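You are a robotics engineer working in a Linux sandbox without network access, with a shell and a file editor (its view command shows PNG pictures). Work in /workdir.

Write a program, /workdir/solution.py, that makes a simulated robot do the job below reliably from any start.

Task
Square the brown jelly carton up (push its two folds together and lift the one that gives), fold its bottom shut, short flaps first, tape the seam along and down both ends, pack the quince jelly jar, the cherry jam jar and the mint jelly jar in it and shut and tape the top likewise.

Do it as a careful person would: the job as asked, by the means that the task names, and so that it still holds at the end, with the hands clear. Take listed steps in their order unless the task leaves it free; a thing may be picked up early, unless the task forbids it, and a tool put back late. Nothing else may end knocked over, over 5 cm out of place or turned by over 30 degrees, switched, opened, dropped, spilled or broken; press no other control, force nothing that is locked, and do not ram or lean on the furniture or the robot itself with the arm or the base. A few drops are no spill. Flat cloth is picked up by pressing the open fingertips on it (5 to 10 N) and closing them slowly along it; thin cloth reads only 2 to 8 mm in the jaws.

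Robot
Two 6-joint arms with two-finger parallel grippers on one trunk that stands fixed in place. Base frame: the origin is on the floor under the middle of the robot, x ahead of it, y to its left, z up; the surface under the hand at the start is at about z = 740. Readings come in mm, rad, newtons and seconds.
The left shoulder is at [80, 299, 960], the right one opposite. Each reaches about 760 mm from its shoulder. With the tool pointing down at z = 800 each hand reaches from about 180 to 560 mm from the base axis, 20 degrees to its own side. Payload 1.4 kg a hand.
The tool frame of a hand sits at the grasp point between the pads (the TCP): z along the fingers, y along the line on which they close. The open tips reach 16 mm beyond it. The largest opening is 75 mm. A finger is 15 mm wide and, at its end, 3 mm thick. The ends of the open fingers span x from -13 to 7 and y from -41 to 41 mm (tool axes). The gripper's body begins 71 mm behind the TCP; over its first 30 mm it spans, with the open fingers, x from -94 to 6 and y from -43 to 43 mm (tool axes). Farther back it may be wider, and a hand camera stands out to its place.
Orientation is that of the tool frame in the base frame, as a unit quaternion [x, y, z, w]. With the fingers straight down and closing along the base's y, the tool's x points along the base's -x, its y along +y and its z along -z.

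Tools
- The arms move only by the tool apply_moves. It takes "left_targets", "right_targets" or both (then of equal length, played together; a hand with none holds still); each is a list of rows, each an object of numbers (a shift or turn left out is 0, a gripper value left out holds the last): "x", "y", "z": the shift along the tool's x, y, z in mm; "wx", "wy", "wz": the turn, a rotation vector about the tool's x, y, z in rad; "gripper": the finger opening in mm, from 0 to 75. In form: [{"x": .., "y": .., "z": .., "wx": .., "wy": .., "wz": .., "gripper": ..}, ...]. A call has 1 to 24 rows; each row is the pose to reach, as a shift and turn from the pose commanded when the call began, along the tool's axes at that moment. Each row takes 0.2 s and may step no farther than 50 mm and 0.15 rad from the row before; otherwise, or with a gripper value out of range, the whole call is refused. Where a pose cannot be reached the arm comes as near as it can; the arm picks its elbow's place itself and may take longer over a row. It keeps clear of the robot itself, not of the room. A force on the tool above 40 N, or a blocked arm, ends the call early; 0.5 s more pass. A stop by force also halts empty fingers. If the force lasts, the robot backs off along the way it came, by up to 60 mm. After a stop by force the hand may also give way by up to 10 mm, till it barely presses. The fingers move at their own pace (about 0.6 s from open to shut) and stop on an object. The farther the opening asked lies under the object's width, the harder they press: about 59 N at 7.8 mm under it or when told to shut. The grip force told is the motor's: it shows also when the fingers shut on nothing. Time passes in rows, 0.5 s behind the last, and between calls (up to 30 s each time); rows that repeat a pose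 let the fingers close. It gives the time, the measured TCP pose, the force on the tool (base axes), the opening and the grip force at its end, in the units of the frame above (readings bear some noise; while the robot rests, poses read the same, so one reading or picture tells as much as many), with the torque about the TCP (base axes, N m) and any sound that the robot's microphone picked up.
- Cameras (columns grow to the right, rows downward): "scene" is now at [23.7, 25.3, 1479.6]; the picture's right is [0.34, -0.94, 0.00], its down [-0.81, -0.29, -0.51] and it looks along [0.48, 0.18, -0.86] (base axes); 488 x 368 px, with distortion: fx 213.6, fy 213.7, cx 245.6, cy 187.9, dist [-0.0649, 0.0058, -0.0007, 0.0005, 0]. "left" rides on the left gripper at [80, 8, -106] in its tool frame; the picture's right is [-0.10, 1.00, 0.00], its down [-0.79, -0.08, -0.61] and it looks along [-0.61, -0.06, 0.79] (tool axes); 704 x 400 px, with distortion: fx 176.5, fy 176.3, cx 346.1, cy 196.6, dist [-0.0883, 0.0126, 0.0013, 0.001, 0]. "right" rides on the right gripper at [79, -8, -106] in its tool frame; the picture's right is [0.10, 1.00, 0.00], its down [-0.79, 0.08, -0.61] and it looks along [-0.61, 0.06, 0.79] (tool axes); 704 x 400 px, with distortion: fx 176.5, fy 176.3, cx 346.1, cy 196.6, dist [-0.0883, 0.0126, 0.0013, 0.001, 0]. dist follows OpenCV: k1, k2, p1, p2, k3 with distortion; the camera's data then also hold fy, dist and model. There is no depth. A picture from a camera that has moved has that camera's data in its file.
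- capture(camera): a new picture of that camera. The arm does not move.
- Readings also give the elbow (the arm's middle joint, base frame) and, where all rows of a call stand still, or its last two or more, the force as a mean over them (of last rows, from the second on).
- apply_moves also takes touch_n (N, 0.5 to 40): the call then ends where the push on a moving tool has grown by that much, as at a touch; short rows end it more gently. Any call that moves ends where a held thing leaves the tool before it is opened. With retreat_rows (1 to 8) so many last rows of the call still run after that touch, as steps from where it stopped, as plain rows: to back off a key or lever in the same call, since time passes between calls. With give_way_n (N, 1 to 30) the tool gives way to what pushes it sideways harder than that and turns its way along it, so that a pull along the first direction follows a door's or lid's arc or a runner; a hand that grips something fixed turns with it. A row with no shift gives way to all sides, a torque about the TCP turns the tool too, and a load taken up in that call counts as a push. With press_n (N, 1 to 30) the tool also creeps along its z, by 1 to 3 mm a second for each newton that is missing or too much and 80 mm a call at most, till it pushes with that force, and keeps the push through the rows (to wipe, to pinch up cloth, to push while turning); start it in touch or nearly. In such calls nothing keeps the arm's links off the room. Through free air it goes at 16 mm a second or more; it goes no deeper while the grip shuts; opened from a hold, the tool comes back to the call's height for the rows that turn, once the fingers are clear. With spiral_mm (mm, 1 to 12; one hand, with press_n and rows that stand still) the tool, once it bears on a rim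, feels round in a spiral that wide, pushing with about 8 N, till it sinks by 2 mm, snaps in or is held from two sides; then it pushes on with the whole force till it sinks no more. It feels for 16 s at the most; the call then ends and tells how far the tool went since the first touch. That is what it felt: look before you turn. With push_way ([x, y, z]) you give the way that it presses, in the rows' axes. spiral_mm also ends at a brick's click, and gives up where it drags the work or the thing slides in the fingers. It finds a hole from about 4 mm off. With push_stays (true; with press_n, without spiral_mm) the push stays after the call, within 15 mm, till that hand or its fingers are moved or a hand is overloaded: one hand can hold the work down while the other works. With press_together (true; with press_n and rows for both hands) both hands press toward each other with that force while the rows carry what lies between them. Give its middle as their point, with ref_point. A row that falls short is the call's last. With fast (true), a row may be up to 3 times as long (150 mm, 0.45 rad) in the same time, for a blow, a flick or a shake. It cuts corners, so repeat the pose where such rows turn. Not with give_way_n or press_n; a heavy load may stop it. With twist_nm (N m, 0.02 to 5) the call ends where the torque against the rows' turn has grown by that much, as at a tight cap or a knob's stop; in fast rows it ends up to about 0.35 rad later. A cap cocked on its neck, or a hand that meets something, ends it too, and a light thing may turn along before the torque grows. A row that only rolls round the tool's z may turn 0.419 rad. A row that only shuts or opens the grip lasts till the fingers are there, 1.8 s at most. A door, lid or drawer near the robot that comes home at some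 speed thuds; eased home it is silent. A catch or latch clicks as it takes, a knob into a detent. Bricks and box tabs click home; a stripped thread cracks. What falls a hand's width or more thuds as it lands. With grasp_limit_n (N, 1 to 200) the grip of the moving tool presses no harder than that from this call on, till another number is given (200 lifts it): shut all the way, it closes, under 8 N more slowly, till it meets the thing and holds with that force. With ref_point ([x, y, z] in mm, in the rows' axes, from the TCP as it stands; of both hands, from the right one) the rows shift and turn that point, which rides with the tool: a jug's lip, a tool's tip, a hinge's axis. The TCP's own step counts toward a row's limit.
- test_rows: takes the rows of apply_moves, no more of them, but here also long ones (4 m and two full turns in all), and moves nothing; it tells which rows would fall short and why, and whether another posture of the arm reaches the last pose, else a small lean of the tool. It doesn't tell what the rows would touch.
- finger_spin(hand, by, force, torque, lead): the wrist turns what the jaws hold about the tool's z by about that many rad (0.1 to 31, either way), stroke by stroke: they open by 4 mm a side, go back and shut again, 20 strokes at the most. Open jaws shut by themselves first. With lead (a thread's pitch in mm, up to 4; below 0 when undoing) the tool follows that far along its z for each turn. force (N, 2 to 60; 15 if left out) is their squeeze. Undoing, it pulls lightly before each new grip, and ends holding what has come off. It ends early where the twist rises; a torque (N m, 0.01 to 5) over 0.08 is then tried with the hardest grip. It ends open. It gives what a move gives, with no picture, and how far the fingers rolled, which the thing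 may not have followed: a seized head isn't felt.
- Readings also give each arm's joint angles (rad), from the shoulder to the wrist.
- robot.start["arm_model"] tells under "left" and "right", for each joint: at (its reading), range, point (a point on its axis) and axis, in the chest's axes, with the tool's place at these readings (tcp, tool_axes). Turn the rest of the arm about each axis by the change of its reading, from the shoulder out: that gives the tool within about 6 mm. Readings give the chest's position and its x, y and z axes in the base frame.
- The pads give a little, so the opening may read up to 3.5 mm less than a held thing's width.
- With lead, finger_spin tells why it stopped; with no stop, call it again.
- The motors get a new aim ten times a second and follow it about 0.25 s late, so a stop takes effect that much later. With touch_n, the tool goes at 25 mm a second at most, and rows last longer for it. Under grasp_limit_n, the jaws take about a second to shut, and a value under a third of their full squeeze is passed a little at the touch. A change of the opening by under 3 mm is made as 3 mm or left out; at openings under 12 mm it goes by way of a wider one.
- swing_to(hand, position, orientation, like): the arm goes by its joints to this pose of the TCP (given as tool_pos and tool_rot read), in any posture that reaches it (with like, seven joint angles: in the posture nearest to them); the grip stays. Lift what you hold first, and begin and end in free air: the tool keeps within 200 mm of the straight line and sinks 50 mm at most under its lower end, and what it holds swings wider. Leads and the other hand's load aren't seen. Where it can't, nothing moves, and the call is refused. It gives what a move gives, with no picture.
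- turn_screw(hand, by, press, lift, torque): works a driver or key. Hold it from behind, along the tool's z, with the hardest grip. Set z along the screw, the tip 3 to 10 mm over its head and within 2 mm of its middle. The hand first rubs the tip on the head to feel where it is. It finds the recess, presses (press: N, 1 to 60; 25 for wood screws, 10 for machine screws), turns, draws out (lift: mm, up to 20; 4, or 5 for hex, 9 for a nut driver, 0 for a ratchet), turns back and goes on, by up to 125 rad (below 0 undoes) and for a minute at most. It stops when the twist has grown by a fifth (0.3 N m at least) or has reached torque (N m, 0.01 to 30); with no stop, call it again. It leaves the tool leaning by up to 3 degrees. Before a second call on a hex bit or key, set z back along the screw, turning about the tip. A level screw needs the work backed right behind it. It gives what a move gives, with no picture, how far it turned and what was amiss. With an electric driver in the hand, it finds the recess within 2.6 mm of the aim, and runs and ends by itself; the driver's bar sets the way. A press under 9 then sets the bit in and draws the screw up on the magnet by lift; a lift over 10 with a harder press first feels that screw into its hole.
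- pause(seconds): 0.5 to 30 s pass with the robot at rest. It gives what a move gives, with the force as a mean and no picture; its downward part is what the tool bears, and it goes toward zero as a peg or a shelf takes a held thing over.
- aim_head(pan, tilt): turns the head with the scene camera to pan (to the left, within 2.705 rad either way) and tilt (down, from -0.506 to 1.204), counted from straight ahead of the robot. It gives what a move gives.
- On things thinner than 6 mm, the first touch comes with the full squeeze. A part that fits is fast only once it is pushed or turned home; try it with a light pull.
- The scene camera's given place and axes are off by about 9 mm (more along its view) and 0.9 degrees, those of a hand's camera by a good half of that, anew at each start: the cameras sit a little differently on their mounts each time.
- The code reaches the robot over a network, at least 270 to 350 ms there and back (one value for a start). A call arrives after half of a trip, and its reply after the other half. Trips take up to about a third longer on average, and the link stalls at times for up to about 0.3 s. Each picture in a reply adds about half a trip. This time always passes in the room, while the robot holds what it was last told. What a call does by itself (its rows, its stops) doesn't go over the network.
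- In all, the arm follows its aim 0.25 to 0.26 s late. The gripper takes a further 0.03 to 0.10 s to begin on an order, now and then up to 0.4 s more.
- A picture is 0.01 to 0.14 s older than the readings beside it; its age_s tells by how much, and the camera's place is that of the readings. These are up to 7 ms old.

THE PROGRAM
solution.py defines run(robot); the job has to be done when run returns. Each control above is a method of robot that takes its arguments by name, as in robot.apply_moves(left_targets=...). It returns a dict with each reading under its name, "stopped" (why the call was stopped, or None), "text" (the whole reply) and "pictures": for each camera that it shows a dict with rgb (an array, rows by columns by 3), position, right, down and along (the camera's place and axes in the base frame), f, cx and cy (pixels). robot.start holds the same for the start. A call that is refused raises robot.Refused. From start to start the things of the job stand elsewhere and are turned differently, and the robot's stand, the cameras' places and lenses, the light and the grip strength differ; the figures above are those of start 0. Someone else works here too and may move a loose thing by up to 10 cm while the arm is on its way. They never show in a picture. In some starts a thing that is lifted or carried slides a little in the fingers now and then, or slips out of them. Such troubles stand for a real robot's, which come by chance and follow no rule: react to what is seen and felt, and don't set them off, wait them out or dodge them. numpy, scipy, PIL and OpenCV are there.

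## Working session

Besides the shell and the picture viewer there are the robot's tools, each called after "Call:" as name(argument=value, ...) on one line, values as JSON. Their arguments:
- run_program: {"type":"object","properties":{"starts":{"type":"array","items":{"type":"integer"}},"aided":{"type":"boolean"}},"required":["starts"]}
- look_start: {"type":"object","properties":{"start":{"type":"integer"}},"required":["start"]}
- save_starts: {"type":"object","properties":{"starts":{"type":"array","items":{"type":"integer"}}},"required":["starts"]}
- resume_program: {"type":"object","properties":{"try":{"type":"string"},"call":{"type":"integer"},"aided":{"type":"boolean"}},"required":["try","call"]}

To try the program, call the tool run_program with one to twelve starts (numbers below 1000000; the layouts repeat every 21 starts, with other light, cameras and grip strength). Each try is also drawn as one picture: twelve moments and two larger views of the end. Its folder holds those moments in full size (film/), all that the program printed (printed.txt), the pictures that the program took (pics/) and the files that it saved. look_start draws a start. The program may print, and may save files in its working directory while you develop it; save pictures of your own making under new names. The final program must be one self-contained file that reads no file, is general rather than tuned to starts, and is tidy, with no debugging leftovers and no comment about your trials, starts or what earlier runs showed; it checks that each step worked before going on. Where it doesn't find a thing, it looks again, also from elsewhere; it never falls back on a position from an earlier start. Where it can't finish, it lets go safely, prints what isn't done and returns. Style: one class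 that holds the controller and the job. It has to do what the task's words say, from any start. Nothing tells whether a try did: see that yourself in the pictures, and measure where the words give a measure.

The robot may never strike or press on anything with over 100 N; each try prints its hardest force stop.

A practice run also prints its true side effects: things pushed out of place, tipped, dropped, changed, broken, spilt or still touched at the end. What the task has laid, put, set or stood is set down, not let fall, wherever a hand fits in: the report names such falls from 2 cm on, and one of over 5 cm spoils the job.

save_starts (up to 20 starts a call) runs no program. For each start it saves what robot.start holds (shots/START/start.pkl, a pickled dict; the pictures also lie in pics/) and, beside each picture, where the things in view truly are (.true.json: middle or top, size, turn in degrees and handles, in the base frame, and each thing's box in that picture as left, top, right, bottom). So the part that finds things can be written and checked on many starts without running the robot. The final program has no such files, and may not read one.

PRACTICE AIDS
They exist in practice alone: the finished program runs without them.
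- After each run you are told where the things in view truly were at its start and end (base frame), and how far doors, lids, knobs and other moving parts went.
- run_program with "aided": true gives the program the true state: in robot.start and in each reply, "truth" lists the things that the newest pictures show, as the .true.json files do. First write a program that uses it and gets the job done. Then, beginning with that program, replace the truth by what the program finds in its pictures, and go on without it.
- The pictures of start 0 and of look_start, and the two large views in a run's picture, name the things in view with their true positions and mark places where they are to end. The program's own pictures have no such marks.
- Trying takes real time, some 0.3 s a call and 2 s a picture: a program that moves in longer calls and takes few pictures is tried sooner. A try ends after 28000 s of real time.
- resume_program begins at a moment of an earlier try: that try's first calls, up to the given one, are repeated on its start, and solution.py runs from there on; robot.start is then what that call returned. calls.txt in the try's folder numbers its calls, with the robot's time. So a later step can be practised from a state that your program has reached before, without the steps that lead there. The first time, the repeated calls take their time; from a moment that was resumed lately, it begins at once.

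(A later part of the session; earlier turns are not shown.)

```bash
cd /workdir; for f in e24 e25 e26 e27 e28 e29 e30 e31 e32 e33 e34; do echo "------ $f"; cat dev/$f.py; done; sed -n '/^def run/,$p' runs/048_start6/solution.py; ls runs | tail -40 | tr '\n' ' '
```

```text
------ e24
def run(robot):
    c=Base(robot,6,('039','placed')); c.quiet=True
    o,C,t=true_carton(c)
    d=dirn(psi_of(C)); i=np.cross(UP,d)
    longs(c,o,d,err=6); c.look('scene'); c.save('held')
    g,G=np.array([398,-440,769.]),rot(UP,80)
    c.joint('right',[380,-400,980],DOWN,60)
    take_gun(c,'right',g,G,gun_grip(20,True,-50)); gun_now(c,'right')
    G=gun_axes(d,0); r=o-160*d+5*UP
    c.joint('right',*gun_wp(c,r+[-40,-120,20],gun_axes(dirn(130),0))[:2]); c.path({'right':[gun_wp(c,r,G)]}); gun_now(c,'right'); o,C,t=true_carton(c); c.save('gun')
    stroke(c,o,dirn(psi_of(C)))
    c.look('scene'); c.joint('right',*gun_wp(c,np.array([400,-300,950.]),gun_axes(dirn(120),0))[:2]); c.look('scene'); true_carton(c)
    at=lambda across,along,up=0:o+(54.5+up)*UP+across*i+along*d
    c.path({'left':[poke(at(-52,20),-105,45,0),poke(at(-150,20,80),-65,60,0)]}); true_carton(c); c.save('taped'); c.look('scene')
------ e25
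def run(robot):
    c=Base(robot,6,('039','placed')); c.quiet=True
    o,C,t=true_carton(c); d=dirn(psi_of(C)); i=np.cross(UP,d); hz=50.5
    L=Flap(c,'left',o+hz*UP-76.5*i+20*d,i,-65); R=Flap(c,'right',o+hz*UP+76.5*i+20*d,-i,65)
    def step(l,r,ll=True,lr=True):
        both(c,{'left':l,'right':r}); c.log(L.learn(.18*ll),'|',R.learn(.18*lr),'|',brief(c))
    step(L.wp(0,25),R.wp(0,25),0,0); step(L.wp(0,8),R.wp(0,8),0,0); step(L.wp(0),R.wp(0))
    for a in(8,16): step(L.wp(a),R.wp(a))
    for a in(26,36,46,56,66,76,85):
        H=(R.tau/R.r)*np.cos(np.radians(a)); step(L.wp(H*L.r/20),R.wp(a),0)
    step(L.wp(0),R.wp(90,N=14),0,0); c.save('first')
    for a in(8,16,26,36,46,56,66,76,85):
        H=min(a/21,1)*(R.tau/R.r)*np.cos(np.radians(a)); R.T=0.7*H; step(L.wp(a),R.wp(90,N=14),1,0)
    R.T=0; step(L.wp(90,N=12),R.wp(90,N=12),0,0); c.look('scene'); c.save('longs')
------ e26
def run(robot):
    c=Base(robot,6,('039','placed')); c.quiet=True
    P={'left':np.array([430,330,740.]),'right':np.array([380,-250,740.])}
    def show():
        r=c.r.pause(seconds=1); c.last=r
        for h in HANDS:
            q=c.q(h); e=q-ik(h,*c.cmd[h])[0]; p,R,O,A=axes(h,q); F=np.array(r[h+'_ft_force']); M=np.array(r[h+'_moment'])
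            c.log(h[0],'KPe',(KP*e).round(2),'rep',(A*(np.cross(p-O,F)/1000+M)).sum(1).round(2),F,M,c.force(h).round(1),tip_now(c,h)[0].round())
    for az,ln in((0,50),(45,40)):
        AZ={'left':-az,'right':az}
        for h in HANDS: c.joint(h,*poke(P[h]+70*UP,AZ[h],ln)[:3])
        both(c,{h:poke(P[h]+10*UP,AZ[h],ln) for h in HANDS}); show()
        for F in(3,10,20,28,10):
            both(c,{h:poke(P[h]+4*UP,AZ[h],ln,0,-F*UP) for h in HANDS},step=10); c.log(az,F); show()
        both(c,{h:poke(P[h]+70*UP,AZ[h],ln) for h in HANDS})
------ e27
def run(robot):
    c=Base(robot,6,('039','placed')); c.quiet=True
    h='left'; P=np.array([430,330,744.])
    def go(name,FF,dx=None):
        p0,R0=c.cmd[h]; W=[poke(P+(np.array([dx[k],0,0]) if dx else 0),-20,52,0,-F*UP) for k,F in enumerate(FF)]
        n=len(c.r._f.name); ok=c.path({h:W}); p,R=c.meas(h); p1,R1=c.cmd[h]
        c.log(name,FF,ok,'lag %.0f mm %.2f rad'%(np.linalg.norm(p1-p),Rot.from_matrix(R1.T@R).magnitude()),(c.q(h)-ik(h,p1,R1)[0]).round(2),c.last['left_ft_force'],(c.last['stopped'] or '')[:30])
    c.joint(h,*poke(P+70*UP,-20,52)[:3]); both(c,{h:poke(P+8*UP,-20,52)}); both(c,{h:poke(P,-20,52)},step=2)
    for top in(10,12,14,16,18):
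        go('hold',[top]*8); go('off',[0])
    for F in(5,10,14,18,22): go('inc',[F])
    c.path({'right':[(c.goal['right'][0]+[0,0,k],c.goal['right'][1],0) for k in range(10)]}); c.log(c.last['stopped'],c.last['left_ft_force'])
    go('hold',[22]*2); go('hold',[22]*4); go('off',[0])
    for F in(5,10,14,18,22): go('inc',[F])
    go('off',[0])
------ e28
def run(robot):
    c=Base(robot,6,('049','aligned')); c.quiet=True
    o,C,t=true_carton(c)
    o,C,t=tip_over(c,o[0],866,925,420,853); c.look('scene'); c.save('half')
    o,C,t=tip_over(c,o[0]-14,853,885,345,806,a0=-42)
    for h in HANDS: c.joint(h,PARK[h],DOWN,75)
    c.look('scene'); true_carton(c); c.log([(k,v['centre']) for k,v in c.truth.items() if 'jar' in k or 'gun' in k]); c.save('flipped')
------ e29
def run(robot):
    c=Base(robot,6,('049','aligned')); c.quiet=True
    L=c.log
    def O():
        c.log=lambda *a:None; o,C,t=true_carton(c); c.log=L; return o
    c.path({h:[(c.goal[h][0]+[0,s*30,110],c.goal[h][1],0)] for h,s in(('left',1),('right',-1))})
    h='left'; X=np.array([1.,0,0])
    for ln,g,yy in((20,0,45),(50,0,45),(50,0,0),(35,50,0)):
        o=O(); w=lambda x,z,F:poke(o+[x,yy,53+z],-65,ln,g,-F*UP)
        c.path({h:[w(0,25,0)]}); c.path({h:[w(0,3,0),w(0,0,2),w(0,0,10)]},step=10); L('TEST',ln,g,yy,o.round(),tip_now(c,h))
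        for x in(25,45,0,-40):
            c.path({h:[w(x,0,10)]},step=12); p,F=tip_now(c,h); L('  ',x,(p-o).round(),F.round(1),(O()-o).round())
        x=p[0]-o[0]; c.path({h:[w(x,0,0),w(x,25,0)]})
    o=O(); w=lambda x,z,F:poke(o+[x,45,53+z],-65,40,0,-F*UP)
    c.path({h:[w(0,25,0)]}); c.path({h:[w(0,3,0),w(0,0,2),w(0,0,15)]},step=10)
    r=lambda gap,F:poke(o+[0,-80-gap,-30],90,60,0,np.array([0,F,0.]))
    c.joint('right',*r(30,0)[:3]); c.path({'right':[r(0,0)]},step=10)
    for F in(2,4,6,8,10):
        c.path({'right':[r(0,F)]}); L(F,tip_now(c,'right')[1].round(1),tip_now(c,h)[1].round(1),(tip_now(c,h)[0]-o).round(),(O()-o).round())
------ e30
def run(robot):
    c=Base(robot,6,('054','flipped')); c.quiet=True
    o,C,t=true_carton(c); d=dirn(179); seen=dict(c.truth)
    for h,jar,x,y,th in(('left','cherry jam jar',77,-20,10),('right','mint jelly jar',35,20,4),('left','quince jelly jar',-6,-20,0)):
        while not pack(c,h,np.array(seen[jar]['centre']),o,d,x,y,th): seen.update(c.truth)
        c.look('scene'); o,C,t=true_carton(c); d=dirn(psi_of(C)); d*=-np.sign(d[0])
    c.save('packed')
    m,h,W,info=drag_plan(o,psi_of(C),[400,0],90,918); c.log(m,h,info)
    assert info[4]<0
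    h,(o,C,t)=drag(c,o,psi_of(C),[400,0],90,918); c.log(jars(c)); c.joint(h,PARK[h],DOWN,20); c.save('across')
    X=dirn(psi_of(C)+180); o,C,t=top_shorts(c,o,X); c.look('scene'); c.log(jars(c)); c.save('shorts')
------ e31
def run(robot):
    c=Base(robot,6,('054','flipped')); c.quiet=True
    o,C,t=true_carton(c); d=dirn(179); seen=dict(c.truth)
    for h,jar,x,y,th in(('left','cherry jam jar',76,-23,10),('right','mint jelly jar',46,24,4),('left','quince jelly jar',-4,-18,0)):
        while not pack(c,h,np.array(seen[jar]['centre']),o,d,x,y,th): seen.update(c.truth)
        c.look('scene'); o,C,t=true_carton(c); d=dirn(psi_of(C)); d*=-np.sign(d[0])
    c.save('packed')
    h,(o,C,t)=drag(c,o,psi_of(C),[400,0],90,918); c.log(jars(c)); c.joint(h,PARK[h],DOWN,20); c.save('across')
    X=dirn(psi_of(C)+180); o,C,t=top_shorts(c,o,X); c.look('scene'); c.log(jars(c)); c.save('shorts')
    for h in HANDS: c.joint(h,PARK[h],DOWN,20)
    h,(o,C,t)=drag(c,o,psi_of(C),[450,10],150,918); c.log(jars(c)); c.joint(h,PARK[h],DOWN,20); c.look('scene'); o,C,t=true_carton(c); c.save('station')
    top_longs(c,o,dirn(psi_of(C))); c.look('scene'); c.save('held')
------ e32
def run(robot):
    c=Base(robot,6,('058','shorts')); c.quiet=True
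    o,C,t=true_carton(c)
    for h in HANDS: c.joint(h,PARK[h],DOWN,20)
    h,(o,C,t)=drag(c,o,psi_of(C),[450,10],151,918); c.log(jars(c)); c.joint(h,PARK[h],DOWN,20); c.look('scene'); c.save('station')
    top_longs(c,o,dirn(psi_of(C))); c.look('scene'); c.save('held')
    d=dirn(psi_of(C))
    g,G=np.array([397,-444,769.]),rot(UP,80)
    c.joint('right',[380,-400,980],DOWN,60)
    take_gun(c,'right',g,G,gun_grip(20,True,-50)); gun_now(c,'right')
    G=gun_axes(d,0); r=o-160*d+5*UP
    c.joint('right',*gun_wp(c,r+[-40,-120,60],gun_axes(dirn(130),0))[:2]); c.path({'right':[gun_wp(c,r,G)]}); gun_now(c,'right'); o,C,t=true_carton(c); c.save('gun')
    stroke(c,o,d)
    c.look('scene'); c.joint('right',*gun_wp(c,np.array([400,-300,950.]),gun_axes(dirn(120),0))[:2]); c.look('scene'); true_carton(c)
    i=np.cross(UP,d); at=lambda across,along,up=0:o+(54.5+up)*UP+across*i+along*d
    c.path({'left':[poke(at(-52,20),-105,45,0),poke(at(-150,20,80),-65,60,0)]}); true_carton(c); c.save('taped'); c.look('scene')
------ e33
def run(robot):
    c=Base(robot,6,('059','station')); c.quiet=True
    o,C,t=c.mem['carton']; d=dirn(psi_of(C))
    top_longs(c,o,d); c.look('scene'); c.save('held')
    assert c.truth['back top flap']['now']>80
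    g,G=np.array([397,-444,769.]),rot(UP,80)
    c.joint('right',[380,-400,980],DOWN,60)
    take_gun(c,'right',g,G,gun_grip(20,True,-50)); gun_now(c,'right')
    G=gun_axes(d,0); r=o-160*d+5*UP
    assert c.joint('right',*gun_wp(c,r+[-40,-120,20],gun_axes(dirn(130),0))[:2]); c.path({'right':[gun_wp(c,r,G)]}); gun_now(c,'right'); o,C,t=true_carton(c); c.look('right'); c.save('gun')
    stroke(c,o,d)
    c.look('scene'); c.joint('right',*gun_wp(c,np.array([400,-300,950.]),gun_axes(dirn(120),0))[:2]); c.look('scene'); true_carton(c)
    i=np.cross(UP,d); at=lambda across,along,up=0:o+(54.5+up)*UP+across*i+along*d
    c.path({'left':[poke(at(-52,20),-105,45,0),poke(at(-150,20,80),-65,60,0)]}); true_carton(c); c.save('taped'); c.look('scene')
------ e34
def run(robot):
    c=Base(robot); c.quiet=True
    c.path({h:[(PARK[h],DOWN,None)] for h in PARK})
    for pan in(0.7,-0.7,0):
        c.r.aim_head(pan=pan,tilt=1.0); c.look('scene'); c.log([(k,v['centre'],v['yaw'],v.get('handles')) for k,v in c.truth.items() if 'gun' in k or 'leaf' in k])
def run(robot):
    c=Base(robot,6,('047','taped')); c.quiet=False
    o,C,t=true_carton(c)
    put_gun(c,'right',np.array([398,-440,769.]),rot(UP,80)); 
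    c.joint('right',[380,-350,980],DOWN,60); c.save('gundown')
    o,C,t=flip(c,o)
    for h in HANDS: c.joint(h,PARK[h],DOWN,75)
    c.look('scene'); true_carton(c); c.log([(k,v['centre']) for k,v in c.truth.items() if 'jar' in k or 'gun' in k]); c.save('flipped')
025_start6 026_start6 027_start6 028_start6 029_start6 030_start6 031_start6 032_start6 033_start6 034_start6 035_start6 036_start6 037_start6 038_start6 039_start6 040_start6 041_start6 042_start6 043_start6 044_start6 045_start6 046_start6 047_start6 048_start6 049_start6 050_start6 051_start6 052_start6 053_start6 054_start6 055_start6 056_start6 057_start6 058_start6 059_start6 060_start6 061_start6 062_start10 062_start2 062_start20 
```

```bash
cd /workdir; cat t/lib.py; cat t/t3.py t/t4.py; cat dev/e4.py; cat v.py
```

```text
import pickle,glob,sys,time
exec(open('/workdir/src/a_geometry.py').read()); exec(open('/workdir/src/b_vision.py').read())
np.set_printoptions(precision=1,suppress=True,linewidth=190)
def load(n):
    d=sorted(glob.glob('/workdir/runs/%s'%n) or glob.glob('/workdir/runs/%s*'%n))[-1]
    out=[]; f=open(d+'/calls.pkl','rb')
    while True:
        try: out.append(pickle.load(f))
        except EOFError: return out
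def reading(r,h): return np.array(r[h+'_tool_pos']),Rotation.from_quat(r[h+'_tool_rot']).as_matrix()
def mounts(start):
    M={'scene':(NONE,np.eye(3))}
    for h in HANDS:
        v=make_view(start['pictures'][h]); p,R=reading(start,h); M[h]=(R.T@(v.eye-p),R.T@v.axes)
    return M
def view_of(pic,name,last,M,est):
    v=make_view(pic); v.name=name; v.mount=M[name]; v.told=(v.eye,v.axes); v.loads=[]; v.rgb=pic['rgb']
    if name!='scene':
        R=v.axes@M[name][1].T; v.q=solve(name,v.eye-R@M[name][0],R)[0]
    place_camera(v,est); C=[];Rr=[]
    for h in HANDS:
        c,r=arm_balls(true_chain(h,est[PARTS[h]],solve(h,*reading(last,h))[0]),last[h+'_grip_width'])
        if h==name: c,r=c[:8],r[:8]
        C.append(c);Rr.append(r)
    v.balls=(np.concatenate(C),np.concatenate(Rr)); return v
def truth_flat(r):
    for t in r.get('truth',[]):
        if t['name']=='brown jelly carton inside':
            return np.r_[(np.array(t['top'])+turn(UP,t['yaw'])@[75,44,0])[:2],t['yaw']]
def draw(v,panels,im=None,sc=2):
    im=cv2.resize(v.rgb[...,::-1].copy(),None,fx=sc,fy=sc,interpolation=cv2.INTER_CUBIC)
    rim,lift,pts,across,off=match_outline(v,panels,3)
    for p,o in zip(project(v,pts),off): cv2.circle(im,tuple(np.round((p+.5)*sc-.5).astype(int)),1,(0,255,0) if abs(o)<1.2 else (0,0,255),-1)
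    return im
def sheet(ims,cols,name='/workdir/tmp/m.png'):
    h=max(i.shape[0] for i in ims); w=max(i.shape[1] for i in ims); M=np.zeros(((len(ims)+cols-1)//cols*h,cols*w,3),np.uint8)
    for k,i in enumerate(ims): M[k//cols*h:k//cols*h+i.shape[0],k%cols*w:k%cols*w+i.shape[1]]=i
    cv2.imwrite(name,M)
def truth_state(r,psi_hint=None):
    """stance, state from the truth; unknown flaps nan"""
    T={t['name'].replace('brown jelly carton ',''):t for t in r.get('truth',[])}
    a=[T[k]['now'] if k!='back wall' else 180-T[k]['now'] for k in('left wall','right wall','back wall') if k in T]
    deg=a[0] if a else 90; e=vec(cos(deg),0,sin(deg)); mid={'front':-75*e,'right':110*EX,'back':75*e,'left':-110*EX}; A=[];B=[];fl=[]
    for k,m in mid.items():
        h=50.5 if k in('front','back') else 46.75
        if k+' wall' in T: A.append(m*1.015); B.append(T[k+' wall']['centre'])
        for e2,sg in(('bottom',-1),('top',1)):
            n='%s %s flap'%(k,e2)
            if n in T: A.append(m+sg*h*EY); B.append(T[n]['pivot']); fl.append((np.array(T[n]['pivot']),T[n]['now']))
    if 'brown jelly carton' in T: A.append(mid['front']); B.append(T['brown jelly carton']['centre'])
    if len(A)<3: return None,None
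    A=np.array(A);B=np.array(B,float); R=Rotation.align_vectors(B-B.mean(0),A-A.mean(0))[0].as_matrix(); o=B.mean(0)-R@A.mean(0)
    if R[2,2]>.99: stance='lying'; psi=bearing(R[:,0])
    elif abs(R[2,1])>.99:
        stance='stilted' if o[2]>830 else 'upright'; psi=bearing(R[:,0])
        if psi_hint is not None: psi=psi_hint+wrap(psi-psi_hint,180)
        else: psi=psi%180 if psi%180>45 else psi%180+180
        if R[2,1]<0: deg=180-deg
    elif abs(R[2,0])>.99: stance='on end'; psi=bearing(R[:,1])-90
    else: return 'tilted',np.r_[o,deg]
    st=np.r_[o[:2],psi,deg,np.zeros(8)]; P=carton_panels(stance,st); hinge=P[4:,0]+P[4:,1]/2; st[4:]=np.nan
    for p,now in fl: st[4+norm(hinge-p).argmin()]=now
    if abs(carton_middle(stance,st)[2]-o[2])>6: return 'lifted',np.r_[o,deg]
    return stance,st
import json
def start_views(cams=('scene','left','right')):
    for k in range(20):
        S=pickle.load(open('/workdir/shots/%d/start.pkl'%k,'rb')); M=mounts(S)
        for cam in cams:
            yield 's%d'%k,view_of(S['pictures'][cam],cam,S,M,np.zeros(54)),json.load(open('/workdir/shots/%d/pics/000_%s.true.json'%(k,cam)))['things']
def run_views(run,cams=('scene','left','right')):
    D=load(run); M=mounts(D[0][2])
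    for name,kw,r in D:
        if 'left_tool_pos' in r: last=r
        if name=='capture' and kw['camera'] in cams: yield run,view_of(r['pictures'][kw['camera']],kw['camera'],last,M,np.zeros(54)),r['truth']
exec(open('/workdir/t/lib.py').read())
est0,cov0,M,data=pickle.load(open('/workdir/tmp/states.pkl','rb')); rng=np.random.default_rng(0); seen=set(); ims=[]
for n,cam,pic,last,stance,st,truth in data:
    if cam!='scene': continue
    key=(stance,*np.round(np.nan_to_num(st)/12))
    if key in seen: continue
    seen.add(key)
    est=est0.copy(); cov=cov0.copy(); cov[CARTON]=0; cov[:,CARTON]=0
    s=np.nan_to_num(st)
    if stance=='upright': s[4:8]=90
    est[CARTON]=s+np.r_[rng.normal(0,12,2),rng.normal(0,4),rng.normal(0,2),np.zeros(8)]; cov[CARTON,CARTON]=np.r_[20,20,7,4,[3]*8]**2
    v=view_of(pic,cam,last,M,est); e,c,share=refine(v,stance,est,cov)
    print(len(ims),n[:3],stance,np.round(s).astype(int),'err',(e[CARTON]-s)[:4],'sd',np.sqrt(np.diag(c))[CARTON][:4],'%.2f'%share)
    ims.append(draw(v,carton_panels(stance,e[CARTON]))[200:520,330:670])
sheet(ims[-24:],6)
exec(open('/workdir/t/lib.py').read()); exec(open('/workdir/t/new.py').read())
est0,cov0,M,data=pickle.load(open('/workdir/tmp/states.pkl','rb')); rng=np.random.default_rng(0); seen=set(); ims=[]
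for n,cam,pic,last,stance,st,truth in data:
    if cam!='scene' or stance not in('stilted','upright') or np.isnan(st[8:]).any(): continue
    key=(stance,*np.round(np.nan_to_num(st)/12))
    if key in seen: continue
    seen.add(key)
    est=est0.copy(); cov=cov0.copy(); cov[CARTON]=0; cov[:,CARTON]=0
    s=np.nan_to_num(st)
    if stance=='upright': s[4:8]=90
    est[CARTON]=s; cov[CARTON,CARTON]=np.r_[20,20,7,4,[3]*8]**2
    v=view_of(pic,cam,last,M,est); e,c,share=refine(v,stance,est,cov); t0=time.time()
    A=[flap_angle(v,stance,e[CARTON],k,*((-20,90) if k%2==0 else (0,110))) for k in range(4)]
    print(n[:3],stance,int(s[2]),np.round(s[8:]).astype(int),np.array(A).astype(int),'near' if min(norm(np.array(last[h+'_tool_pos'])[:2]-s[:2]) for h in HANDS)<160 else '')
print(time.time()-t0)
def run(robot):
    c=Base(robot,6)
    c.r.aim_head(pan=0,tilt=1.0)
    c.quiet=True
    carry(c,'left',[517,249],[300,560],frame([0.2,0,-1],[0,1,0]),frame([0.2,0,-1],[0,1,0]))
    carry(c,'right',[336,-267],[270,-600],z=808)
    carry(c,'left',[635,-6],[400,560],frame([0.9,-0.5,-1],[0.5,1,0]),frame([1,0.25,-1],[-0.25,1,0]))
    c.quiet=False
    def at(o,yaw,x,z): return np.array([*o,740.])+rot(UP,yaw)@[x,0,z]
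    R=frame([0.2,0,-1],[0,1,0]); loc={'left':(-60,8),'right':(210,12)}
    for h in HANDS: c.joint(h,tcp(at((478,25),-104,loc[h][0],70),R),R,0)
    P=(TIP,[0,0,-6])
    c.path({h:[(tcp(at((478,25),-104,*loc[h]),R),R,0),(tcp(at((478,25),-104,*loc[h]),R),R,0,P)] for h in HANDS},step=20)
    c.look('scene'); c.angles()
    c.path({h:[(tcp(at((400,75),-90,*loc[h]),R),R,0,P)] for h in HANDS},step=10); c.angles()
    c.path({h:[(tcp(at((400,75),-90,loc[h][0],70),R),R,0)] for h in HANDS}); c.look('scene'); c.angles()
    c.save('slid')
    t=c.truth['back wall']; t2=c.truth['left wall']; u=np.array(t['pivot'])-t2['centre']; u[2]=0; u=unit(u); o=np.array(t2['centre'])+35*u; o[2]=740
    RL=side(1,50,u); RR=side(-1,50,u)
    c.joint('left',tcp(o-125*u+50*UP,RL),RL,0); c.joint('right',tcp(o+275*u+50*UP,RR),RR,0)
    c.path({'left':[(tcp(o-125*u+1*UP,RL),RL,0)],'right':[(tcp(o+275*u+6*UP,RR),RR,0)]}); c.settle(*HANDS)
    c.look('left','right','scene'); c.save('ready')
    for f in(2,6,10,14,18,22,26,30,34):
        c.path({'left':[(tcp(o-111*u+1*UP,RL),RL,0,(TIP,f*u))],'right':[(tcp(o+261*u+6*UP,RR),RR,0,(TIP,-f*u))]}); c.angles()
        if c.truth['left wall']['now']>8: break
    c.look('left','right','scene'); c.save('push')
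#!/usr/bin/env python3
"""v.py run cols scale name[:x0,y0,x1,y1] ...  (hand pictures are turned by 180 degrees; crop applies after turning)"""
import sys,glob,cv2,numpy as np
run=sorted(glob.glob('/workdir/runs/%s*'%sys.argv[1]))[-1] if sys.argv[1]!='L' else sorted(glob.glob('/workdir/runs/*'),key=lambda x:int(x.split('/')[-1].split('_')[0]))[-1]
cols=int(sys.argv[2]); sc=float(sys.argv[3]); ims=[]
for a in sys.argv[4:]:
    n,_,crop=a.partition(':')
    for f in sorted(glob.glob(run+'/pics/'+n+'*.png')) or sorted(glob.glob(run+'/'+n+'*.png')):
        if '000_' in f and n.startswith('*'): continue
        i=cv2.imread(f)
        if '/pics/' in f and 'scene' not in f: i=cv2.rotate(i,cv2.ROTATE_180)
        if crop:
            x0,y0,x1,y1=map(int,crop.split(',')); i=i[y0:y1,x0:x1]
        i=cv2.resize(i,None,fx=sc,fy=sc,interpolation=cv2.INTER_CUBIC if sc>1 else cv2.INTER_AREA)
        cv2.putText(i,f.split('/')[-1][:-4],(3,14),cv2.FONT_HERSHEY_SIMPLEX,0.5,(0,255,255),1)
        ims.append(i)
h=max(i.shape[0] for i in ims); w=max(i.shape[1] for i in ims); rows=(len(ims)+cols-1)//cols
M=np.zeros((rows*h,min(cols,len(ims))*w,3),np.uint8)
for k,i in enumerate(ims):
    r,c=divmod(k,cols); M[r*h:r*h+i.shape[0],c*w:c*w+i.shape[1]]=i
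cv2.imwrite('/workdir/tmp/m.png',M); print(run,len(ims),M.shape)
```

```bash
cd /workdir; grep -n "def flip" -A16 runs/048_start6/solution.py; sed -n '/^def run/,$p' runs/049_start6/solution.py; echo ---; sed -n '/^def run/,$p' runs/024_start6/solution.py; cat runs/024_start6/log.txt | cut -c1-200 | head -30; echo ---;  cat dev/e22.py dev/e23.py; cat t/t1.py t/t2.py
```

```text
405:def flip(c,o):
406-    o=np.array([o[0],0,866.])
407-    K=lambda gap,F,up=0:clamp(o+up*UP,YL,0,gap,F,27,82,75)
408-    for h in HANDS: c.joint(h,*K(60,0,40)[h][:3])
409-    both(c,K(50,0)); both(c,K(0,0),K(0,3),step=10); both(c,K(0,0),K(25,0),step=15); o,C,t=true_carton(c)
410-    o,C,t=tip_over(c,o[0],866,920,400,853); c.look('scene'); c.save('half')
411-    o,C,t=tip_over(c,o[0],853,880,345,792)
412-    c.path({h:[(c.goal[h][0]+[0,s*40,110],c.goal[h][1],None)] for h,s in(('left',1),('right',-1))})
413-    return true_carton(c)
414-def jar_R(az,th):
415-    """camera toward az, fingers leaning toward the camera's side by th"""
416-    d=dirn(az); z=lean(d,th); return frame(z,np.cross(z,d))
417-PARK={'left':np.array([280,480,1000.]),'right':np.array([280,-480,1000.])}
418-def run(robot):
419-    c=Base(robot,6,('047','taped')); c.quiet=False
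420-    o,C,t=true_carton(c)
421-    put_gun(c,'right',np.array([398,-440,769.]),rot(UP,80)); 
def run(robot):
    c=Base(robot,6,('048','gundown')); c.quiet=True
    o=np.array([434,0,866.])
    K=lambda gap,F,up=0:clamp(o+up*UP,YL,0,gap,F,27,82,75)
    for h in HANDS: c.joint(h,*K(60,0,40)[h][:3])
    both(c,K(50,0)); both(c,K(0,0),K(0,3),step=10); both(c,K(0,0),K(25,0),step=15); c.save('aligned')
    at=lambda x,z,a,gap,F:clamp(np.array([x,0,z]),YL,a,gap,F,27,82,60)
    a0=-55;F=8
    both(c,at(433,866,a0,30,0)); both(c,at(433,866,a0,0,0),step=12); both(c,at(433,866,a0,0,F)); c.save('clamped'); c.quiet=False
    for z,a in((876,0),(900,0),(925,0),(925,15),(925,30),(925,45),(925,60),(925,75),(925,90)):
        both(c,at(433,z,a0+a,0,F),step=15); o,C,t=true_carton(c)
        if o[2]<z-25: break
    c.look('left','scene')
---
def run(robot):
    c=Base(robot,6,('022','clamped')); c.quiet=True
    o,C,t=true_carton(c); X=X2=np.array([0,-1.,0])
    both(c,clamp(np.array([400,0,830.]),X,-50,0,8,20),step=10); o=np.array([400,0,818.]); both(c,clamp(o,X,-50,0,8,20),step=5); both(c,clamp(o,X,-50,0,0,20),clamp(o,X,-50,25,0,20),step=10)
    o,C,t=true_carton(c); X=C[:,0].copy(); X[2]=0; c.save('centred')
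    o,C,t=turn(c,o,X,[390,0,866],X2,905,90,-50,keep=True); c.look('scene')
    if abs(C[2,1])<0.95: return
    both(c,clamp(o+40*UP,X2,10,40,0,25))
    c.save('stood')
    X=C[:,0].copy(); X[2]=0
    def short(a,out=0,r=58,F=0):
        w={}
        for h,s in(('left',1),('right',-1)):
            t=np.radians(a); i=s*X; way=UP*np.cos(t)+i*np.sin(t); n=UP*np.sin(t)-i*np.cos(t)
            z=lean(i,np.interp(a,[0,90,140],[60,45,30])); R=frame(z,np.cross(z,-i))
            w[h]=(tcp(o+46.75*UP-110*i+r*way+(3+out)*n,R),R,20,(TIP,-F*n))
        return w
    both(c,short(0,30))
    c.quiet=False
    for A in((0,15,30,45),(60,75,90)):
        both(c,*[short(a,F=min(2,a/30)) for a in A]); true_carton(c)
    both(c,short(80),short(60),short(40),short(25,10)); true_carton(c); c.look('scene')
    both(c,*[short(a,F=2) for a in(60,80,100,115)]); true_carton(c)
    both(c,short(100),short(80),short(60),short(40,10)); true_carton(c)
    both(c,*[short(a,F=2) for a in(60,80,100,120,130,140)]); true_carton(c); c.look('scene')
    both(c,short(120),short(100),short(80),short(70,10),short(50,20,70)); true_carton(c); c.look('scene')
    c.save('shorts')
  CARTON [411.  50. 818.] X [ 0.01 -1.   -0.  ] Y [1.   0.01 0.  ] open 88.9 bb=0 bt=0 fb=0 ft=0 lb=0 lt=-0 rb=-0 rt=-0
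  CARTON [402.  -8. 818.] X [ 0.02 -1.    0.  ] Y [1.   0.02 0.  ] open 82.3 bb=0 bt=0 fb=0 ft=1 lb=0 lt=-0 rb=-0 rt=-0
SAVE centred call 78
LIMIT right [ 403. -167.  820.] [-0.1   0.64  2.35 -0.04  0.08 -2.26] -0.22
  CARTON [401.  -9. 818.] X [ 0.03 -1.   -0.  ] Y [1.   0.03 0.  ] open 88.8 bb=0 bt=0 fb=0 ft=1 lb=0 lt=-0 rb=-0 rt=-0
  CARTON [387.  -2. 904.] X [-0. -1. -0.] Y [-0.01  0.   -1.  ] open 89.3 bb=0 bt=0 fb=0 ft=1 lb=0 lt=-0 rb=-0 rt=-0
  CARTON [388.  -2. 867.] X [ 0. -1. -0.] Y [-0.01 -0.   -1.  ] open 89.6 bb=0 bt=0 fb=0 ft=1 lb=0 lt=-0 rb=-0 rt=-0
LIMIT right [ 392. -159.  868.] [-0.06  0.91  1.55  1.55  0.18 -1.73] -0.03
  CARTON [388.  -2. 866.] X [ 0. -1. -0.] Y [-0.  0. -1.] open 89.5 bb=0 bt=0 fb=0 ft=1 lb=0 lt=-0 rb=-0 rt=-0
SAVE stood call 88
#90 l [388  82 966] err [ 5 11 -3] [2 0 2] F [-3  6  2] [0 5 2] g 19.6
#90 r [388 -86 966] err [  2 -11  -3] [-2  0 -1] F [ 0 -5  1] [ 0 -5  2] g 20.3
  CARTON [388.  -2. 866.] X [ 0. -1. -0.] Y [-0.  0. -1.] open 89.4 bb=0 bt=0 fb=0 ft=1 lb=38 lt=-0 rb=37 rt=-0
#91 l [388  61 927] err [5 9 3] [ 1 -1  1] F [0 3 4] [0 4 5] g 19.6
#91 r [388 -65 927] err [  2 -10   4] [-1  0 -1] F [ 1 -3  6] [-1 -5  6] g 20.3
  CARTON [388.  -2. 866.] X [ 0. -1. -0.] Y [-0.  0. -1.] open 89.4 bb=0 bt=0 fb=0 ft=1 lb=91 lt=-0 rb=89 rt=-0
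#92 l [388 109 980] err [ 2  1 -5] [0 0 0] F [ 4 -1  0] [ 1 -1 -1] g 19.6
#92 r [ 388 -113  980] err [ 0  0 -3] [0 1 0] F [-4  0 -2] [ 0  1 -1] g 20.3
  CARTON [388.  -2. 866.] X [ 0. -1. -0.] Y [-0.  0. -1.] open 89.4 bb=0 bt=0 fb=0 ft=1 lb=46 lt=-0 rb=44 rt=-0
#94 l [388  64 904] err [ 2 -2  3] [-2  0  0] F [ 1 -1  4] [ 0 -2  4] g 19.6
#94 r [388 -68 904] err [0 2 6] [1 0 0] F [-2 -1  2] [-1  1  4] g 20.3
  CARTON [389.  -2. 866.] X [ 0. -1. -0.] Y [-0. -0. -1.] open 89.4 bb=0 bt=1 fb=0 ft=0 lb=114 lt=-0 rb=112 rt=-0
#95 l [388  94 975] err [ 0 -2 -5] [0 1 0] F [-1  0 -1] [ 0 -1 -2] g 19.6
#95 r [388 -98 975] err [ 1 -1 -3] [0 0 0] F [5 1 1] [ 0  1 -1] g 20.3
  CARTON [389.  -2. 866.] X [ 0. -1. -0.] Y [-0. -0. -1.] open 89.3 bb=0 bt=1 fb=0 ft=0 lb=58 lt=-0 rb=57 rt=-0
#96 l [388  76 884] err [ 3 -4  5] [-2 -1  0] F [ 2 -2  1] [ 0 -3  3] g 19.6
#96 r [388 -80 884] err [3 3 5] [1 0 0] F [-4  0  2] [-1  3  3] g 20.3
  CARTON [388.  -2. 866.] X [ 0. -1. -0.] Y [-0. -0. -1.] open 89.3 bb=0 bt=1 fb=0 ft=0 lb=135 lt=-0 rb=136 rt=-0
#98 l [388  82 986] err [ 1  0 -3] [0 0 0] F [ 1 -1 -1] [ 0 -1 -1] g 19.6
#98 r [388 -86 986] err [ 0 -2 -2] [0 0 0] F [-3  0 -3] [0 0 0] g 20.3
---
def run(robot):
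    c=Base(robot,6,('033','gun')); c.quiet=True
    o,C,t=true_carton(c); d=dirn(psi_of(C)); i=np.cross(UP,d); go=Roll(c,o,d)
    go(-150,-60,-8,step=10); go(-140,-60,-8); go(-132,-60,-8); go(-126,-60,-8,3.5); go(-126,-35,-8,3.5); go(-126,-8,-8,3.5); go(-123,8,-6,2); go(-112,14,-4,0.5,-.5); go(-100,13,0,0,-2); go(-80,13,5,0,-2.5); go(-55,13,10,0,-3.5); go(-25,13,15,0,-3.5)
    at=lambda across,along,up=0:o+(54.5+up)*UP+across*i+along*d
    c.path({'left':[poke(at(0,48),-65,50,50,-8*UP),poke(at(0,48,4),-65,50,50),poke(at(-5,48,25),-65,50,50),poke(at(-58,20,25),-65,60,0),poke(at(-58,20,2),-65,60,0),poke(at(-58,20),-65,60,0,-14*UP)]},step=12); c.save('side')
    o,C,t=true_carton(c); go.top=o+52*UP
    go(10,13,22,0,-3.5); go(50,13,35,0,-3.5); go(90,13,50,0,-3.5); go(108,13,58,0,-2.5); go(122,9,62,0,-1); go(129,-3,62); go(129,-12,62); c.save('edge')
    go(126,-14,62,-3.5); go(126,-35,62,-3.5); go(126,-62,62,-3.5); c.save('down')
    for th in(54,46,40,34,28): go(126,-62,th,-3)
    go(150,-62,30); go(170,-40,30); go(170,30,30); go(170,80,30)
    c.joint('right',*gun_wp(c,np.array([400,-300,950.]),gun_axes(dirn(120),0))[:2]); c.look('scene'); true_carton(c)
    c.path({'left':[poke(at(-58,20),-65,60,0),poke(at(-150,20,80),-65,60,0)]}); true_carton(c); c.save('taped')
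    c.joint('left',*poke(at(-90,210,10),-30,60,75)[:3]); c.look('left','scene'); true_carton(c)
def run(robot):
    c=Base(robot,6,('033','gun')); c.quiet=True
    o,C,t=true_carton(c); d=dirn(psi_of(C)); i=np.cross(UP,d); go=Roll(c,o,d)
    go(-150,-60,-8,step=10); go(-140,-60,-8); go(-132,-60,-8); go(-126,-60,-8,2.5); go(-126,-5,-8,2.5,fix=0); go(-128,20,-6,fix=0); go(-102,20,0,fix=0); go(-102,13,0,0,-2,fix=0); c.save('corner')
    go(-90,13,0,0,-2,fix=0); go(-90,22,0,fix=0); go(-55,22,0,fix=0); go(-55,13,0,0,-2,fix=0); go(-25,13,0,0,-2,fix=0)
    go(-25,50,0,fix=0); go(-90,120,20,fix=0); c.look('scene')
    c.path({'left':[(c.goal['left'][0]+[0,250,100],c.goal['left'][1],0)]})
    c.joint('right',*gun_wp(c,np.array([450,-100,950.]),gun_axes(dirn(135),30))[:2])
    for psi in(135,150):
      for top in(918,842):
        for y in(-50,0,50,100):
            d=dirn(psi); P=[gun_wp(c,np.array([x,y,top-62.])+128*d,gun_axes(d,55))[:2] for x in range(560,379,-20)]
            r=probe(c,'right',P); c.log(psi,top,y,r['text'][:330].replace('\n',' '))
exec(open('/workdir/t/lib.py').read())
import json
cal=json.load(open('/workdir/dev/cal.json'))
for run in('006_start6','006_start8','006_start27'):
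    D=load(run); M=mounts(D[0][2]); est=np.zeros(54); cov=np.diag(SPREAD**2); first=True; shares=[]; t0=time.time()
    for name,kw,r in D:
        if 'left_tool_pos' in r: last=r
        if name!='capture': continue
        cam=kw['camera']; v=view_of(r['pictures'][cam],cam,last,M,est)
        if first:
            blob=carton_blob(v); res=[overlay(v,blob,'lying',np.r_[450,0,a,2,np.zeros(8)]) for a in range(0,180,10)]
            iou,st=max(res,key=lambda x:x[0]); T=truth_flat(r); print(run,'iou',iou,st[:3],T)
            st[2]=T[2]+wrap(st[2]-T[2],180)
            est[CARTON]=st; cov[CARTON,CARTON]=np.r_[20,20,6,0.3,np.zeros(8)]**2; first=False
        e,c,share=refine(v,'lying',est,cov); shares.append(int(share*100))
        if share>.5: est,cov=e,c
        if len(shares)==1: print(' scene',est[CARTON][:4],slot_depth(v,est[CARTON]),slot_depth(v,est[CARTON]+180*(np.arange(12)==2)))
    print(shares,time.time()-t0); print(est[CARTON][:4],T,'scene',est[36:39],np.degrees(est[39:42]))
    for h in HANDS:
        x=est[PARTS[h]]; y=np.array(cal[run.split('start')[1]][h]); k=np.r_[[57.3]*6,[1]*3,[57.3]*3,[1]*3,[57.3]*3]
        print(h,x*k); print(h,y*k); print('  sd',np.sqrt(np.diag(cov))[PARTS[h]]*k)
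exec(open('/workdir/t/lib.py').read())
D=load('006_start6'); M=mounts(D[0][2]); est=np.zeros(54); cov=np.diag(SPREAD**2)
est[CARTON]=np.r_[470,-45,-104,2,np.zeros(8)]; cov[CARTON,CARTON]=np.r_[20,20,6,0.3,np.zeros(8)]**2
for name,kw,r in D:
    if 'left_tool_pos' in r: last=r
    if name=='capture': est,cov,s=refine(view_of(r['pictures'][kw['camera']],kw['camera'],last,M,est),'lying',est,cov)
data=[]
for d in sorted(glob.glob('/workdir/runs/*_start6')):
    n=d.split('/')[-1]
    if int(n[:3])<8: continue
    try: D=load(n)
    except Exception as e: continue
    for name,kw,r in D:
        if 'left_tool_pos' in r: last=r
        if name=='capture':
            stance,st=truth_state(r)
            if stance in STANCES: data.append((n,kw['camera'],r['pictures'][kw['camera']],{k:v for k,v in last.items() if k not in('pictures','truth','text')},stance,st,r['truth']))
pickle.dump((est,cov,M,data),open('/workdir/tmp/states.pkl','wb')); print(len(data),sum(d[1]=='scene' for d in data))
```

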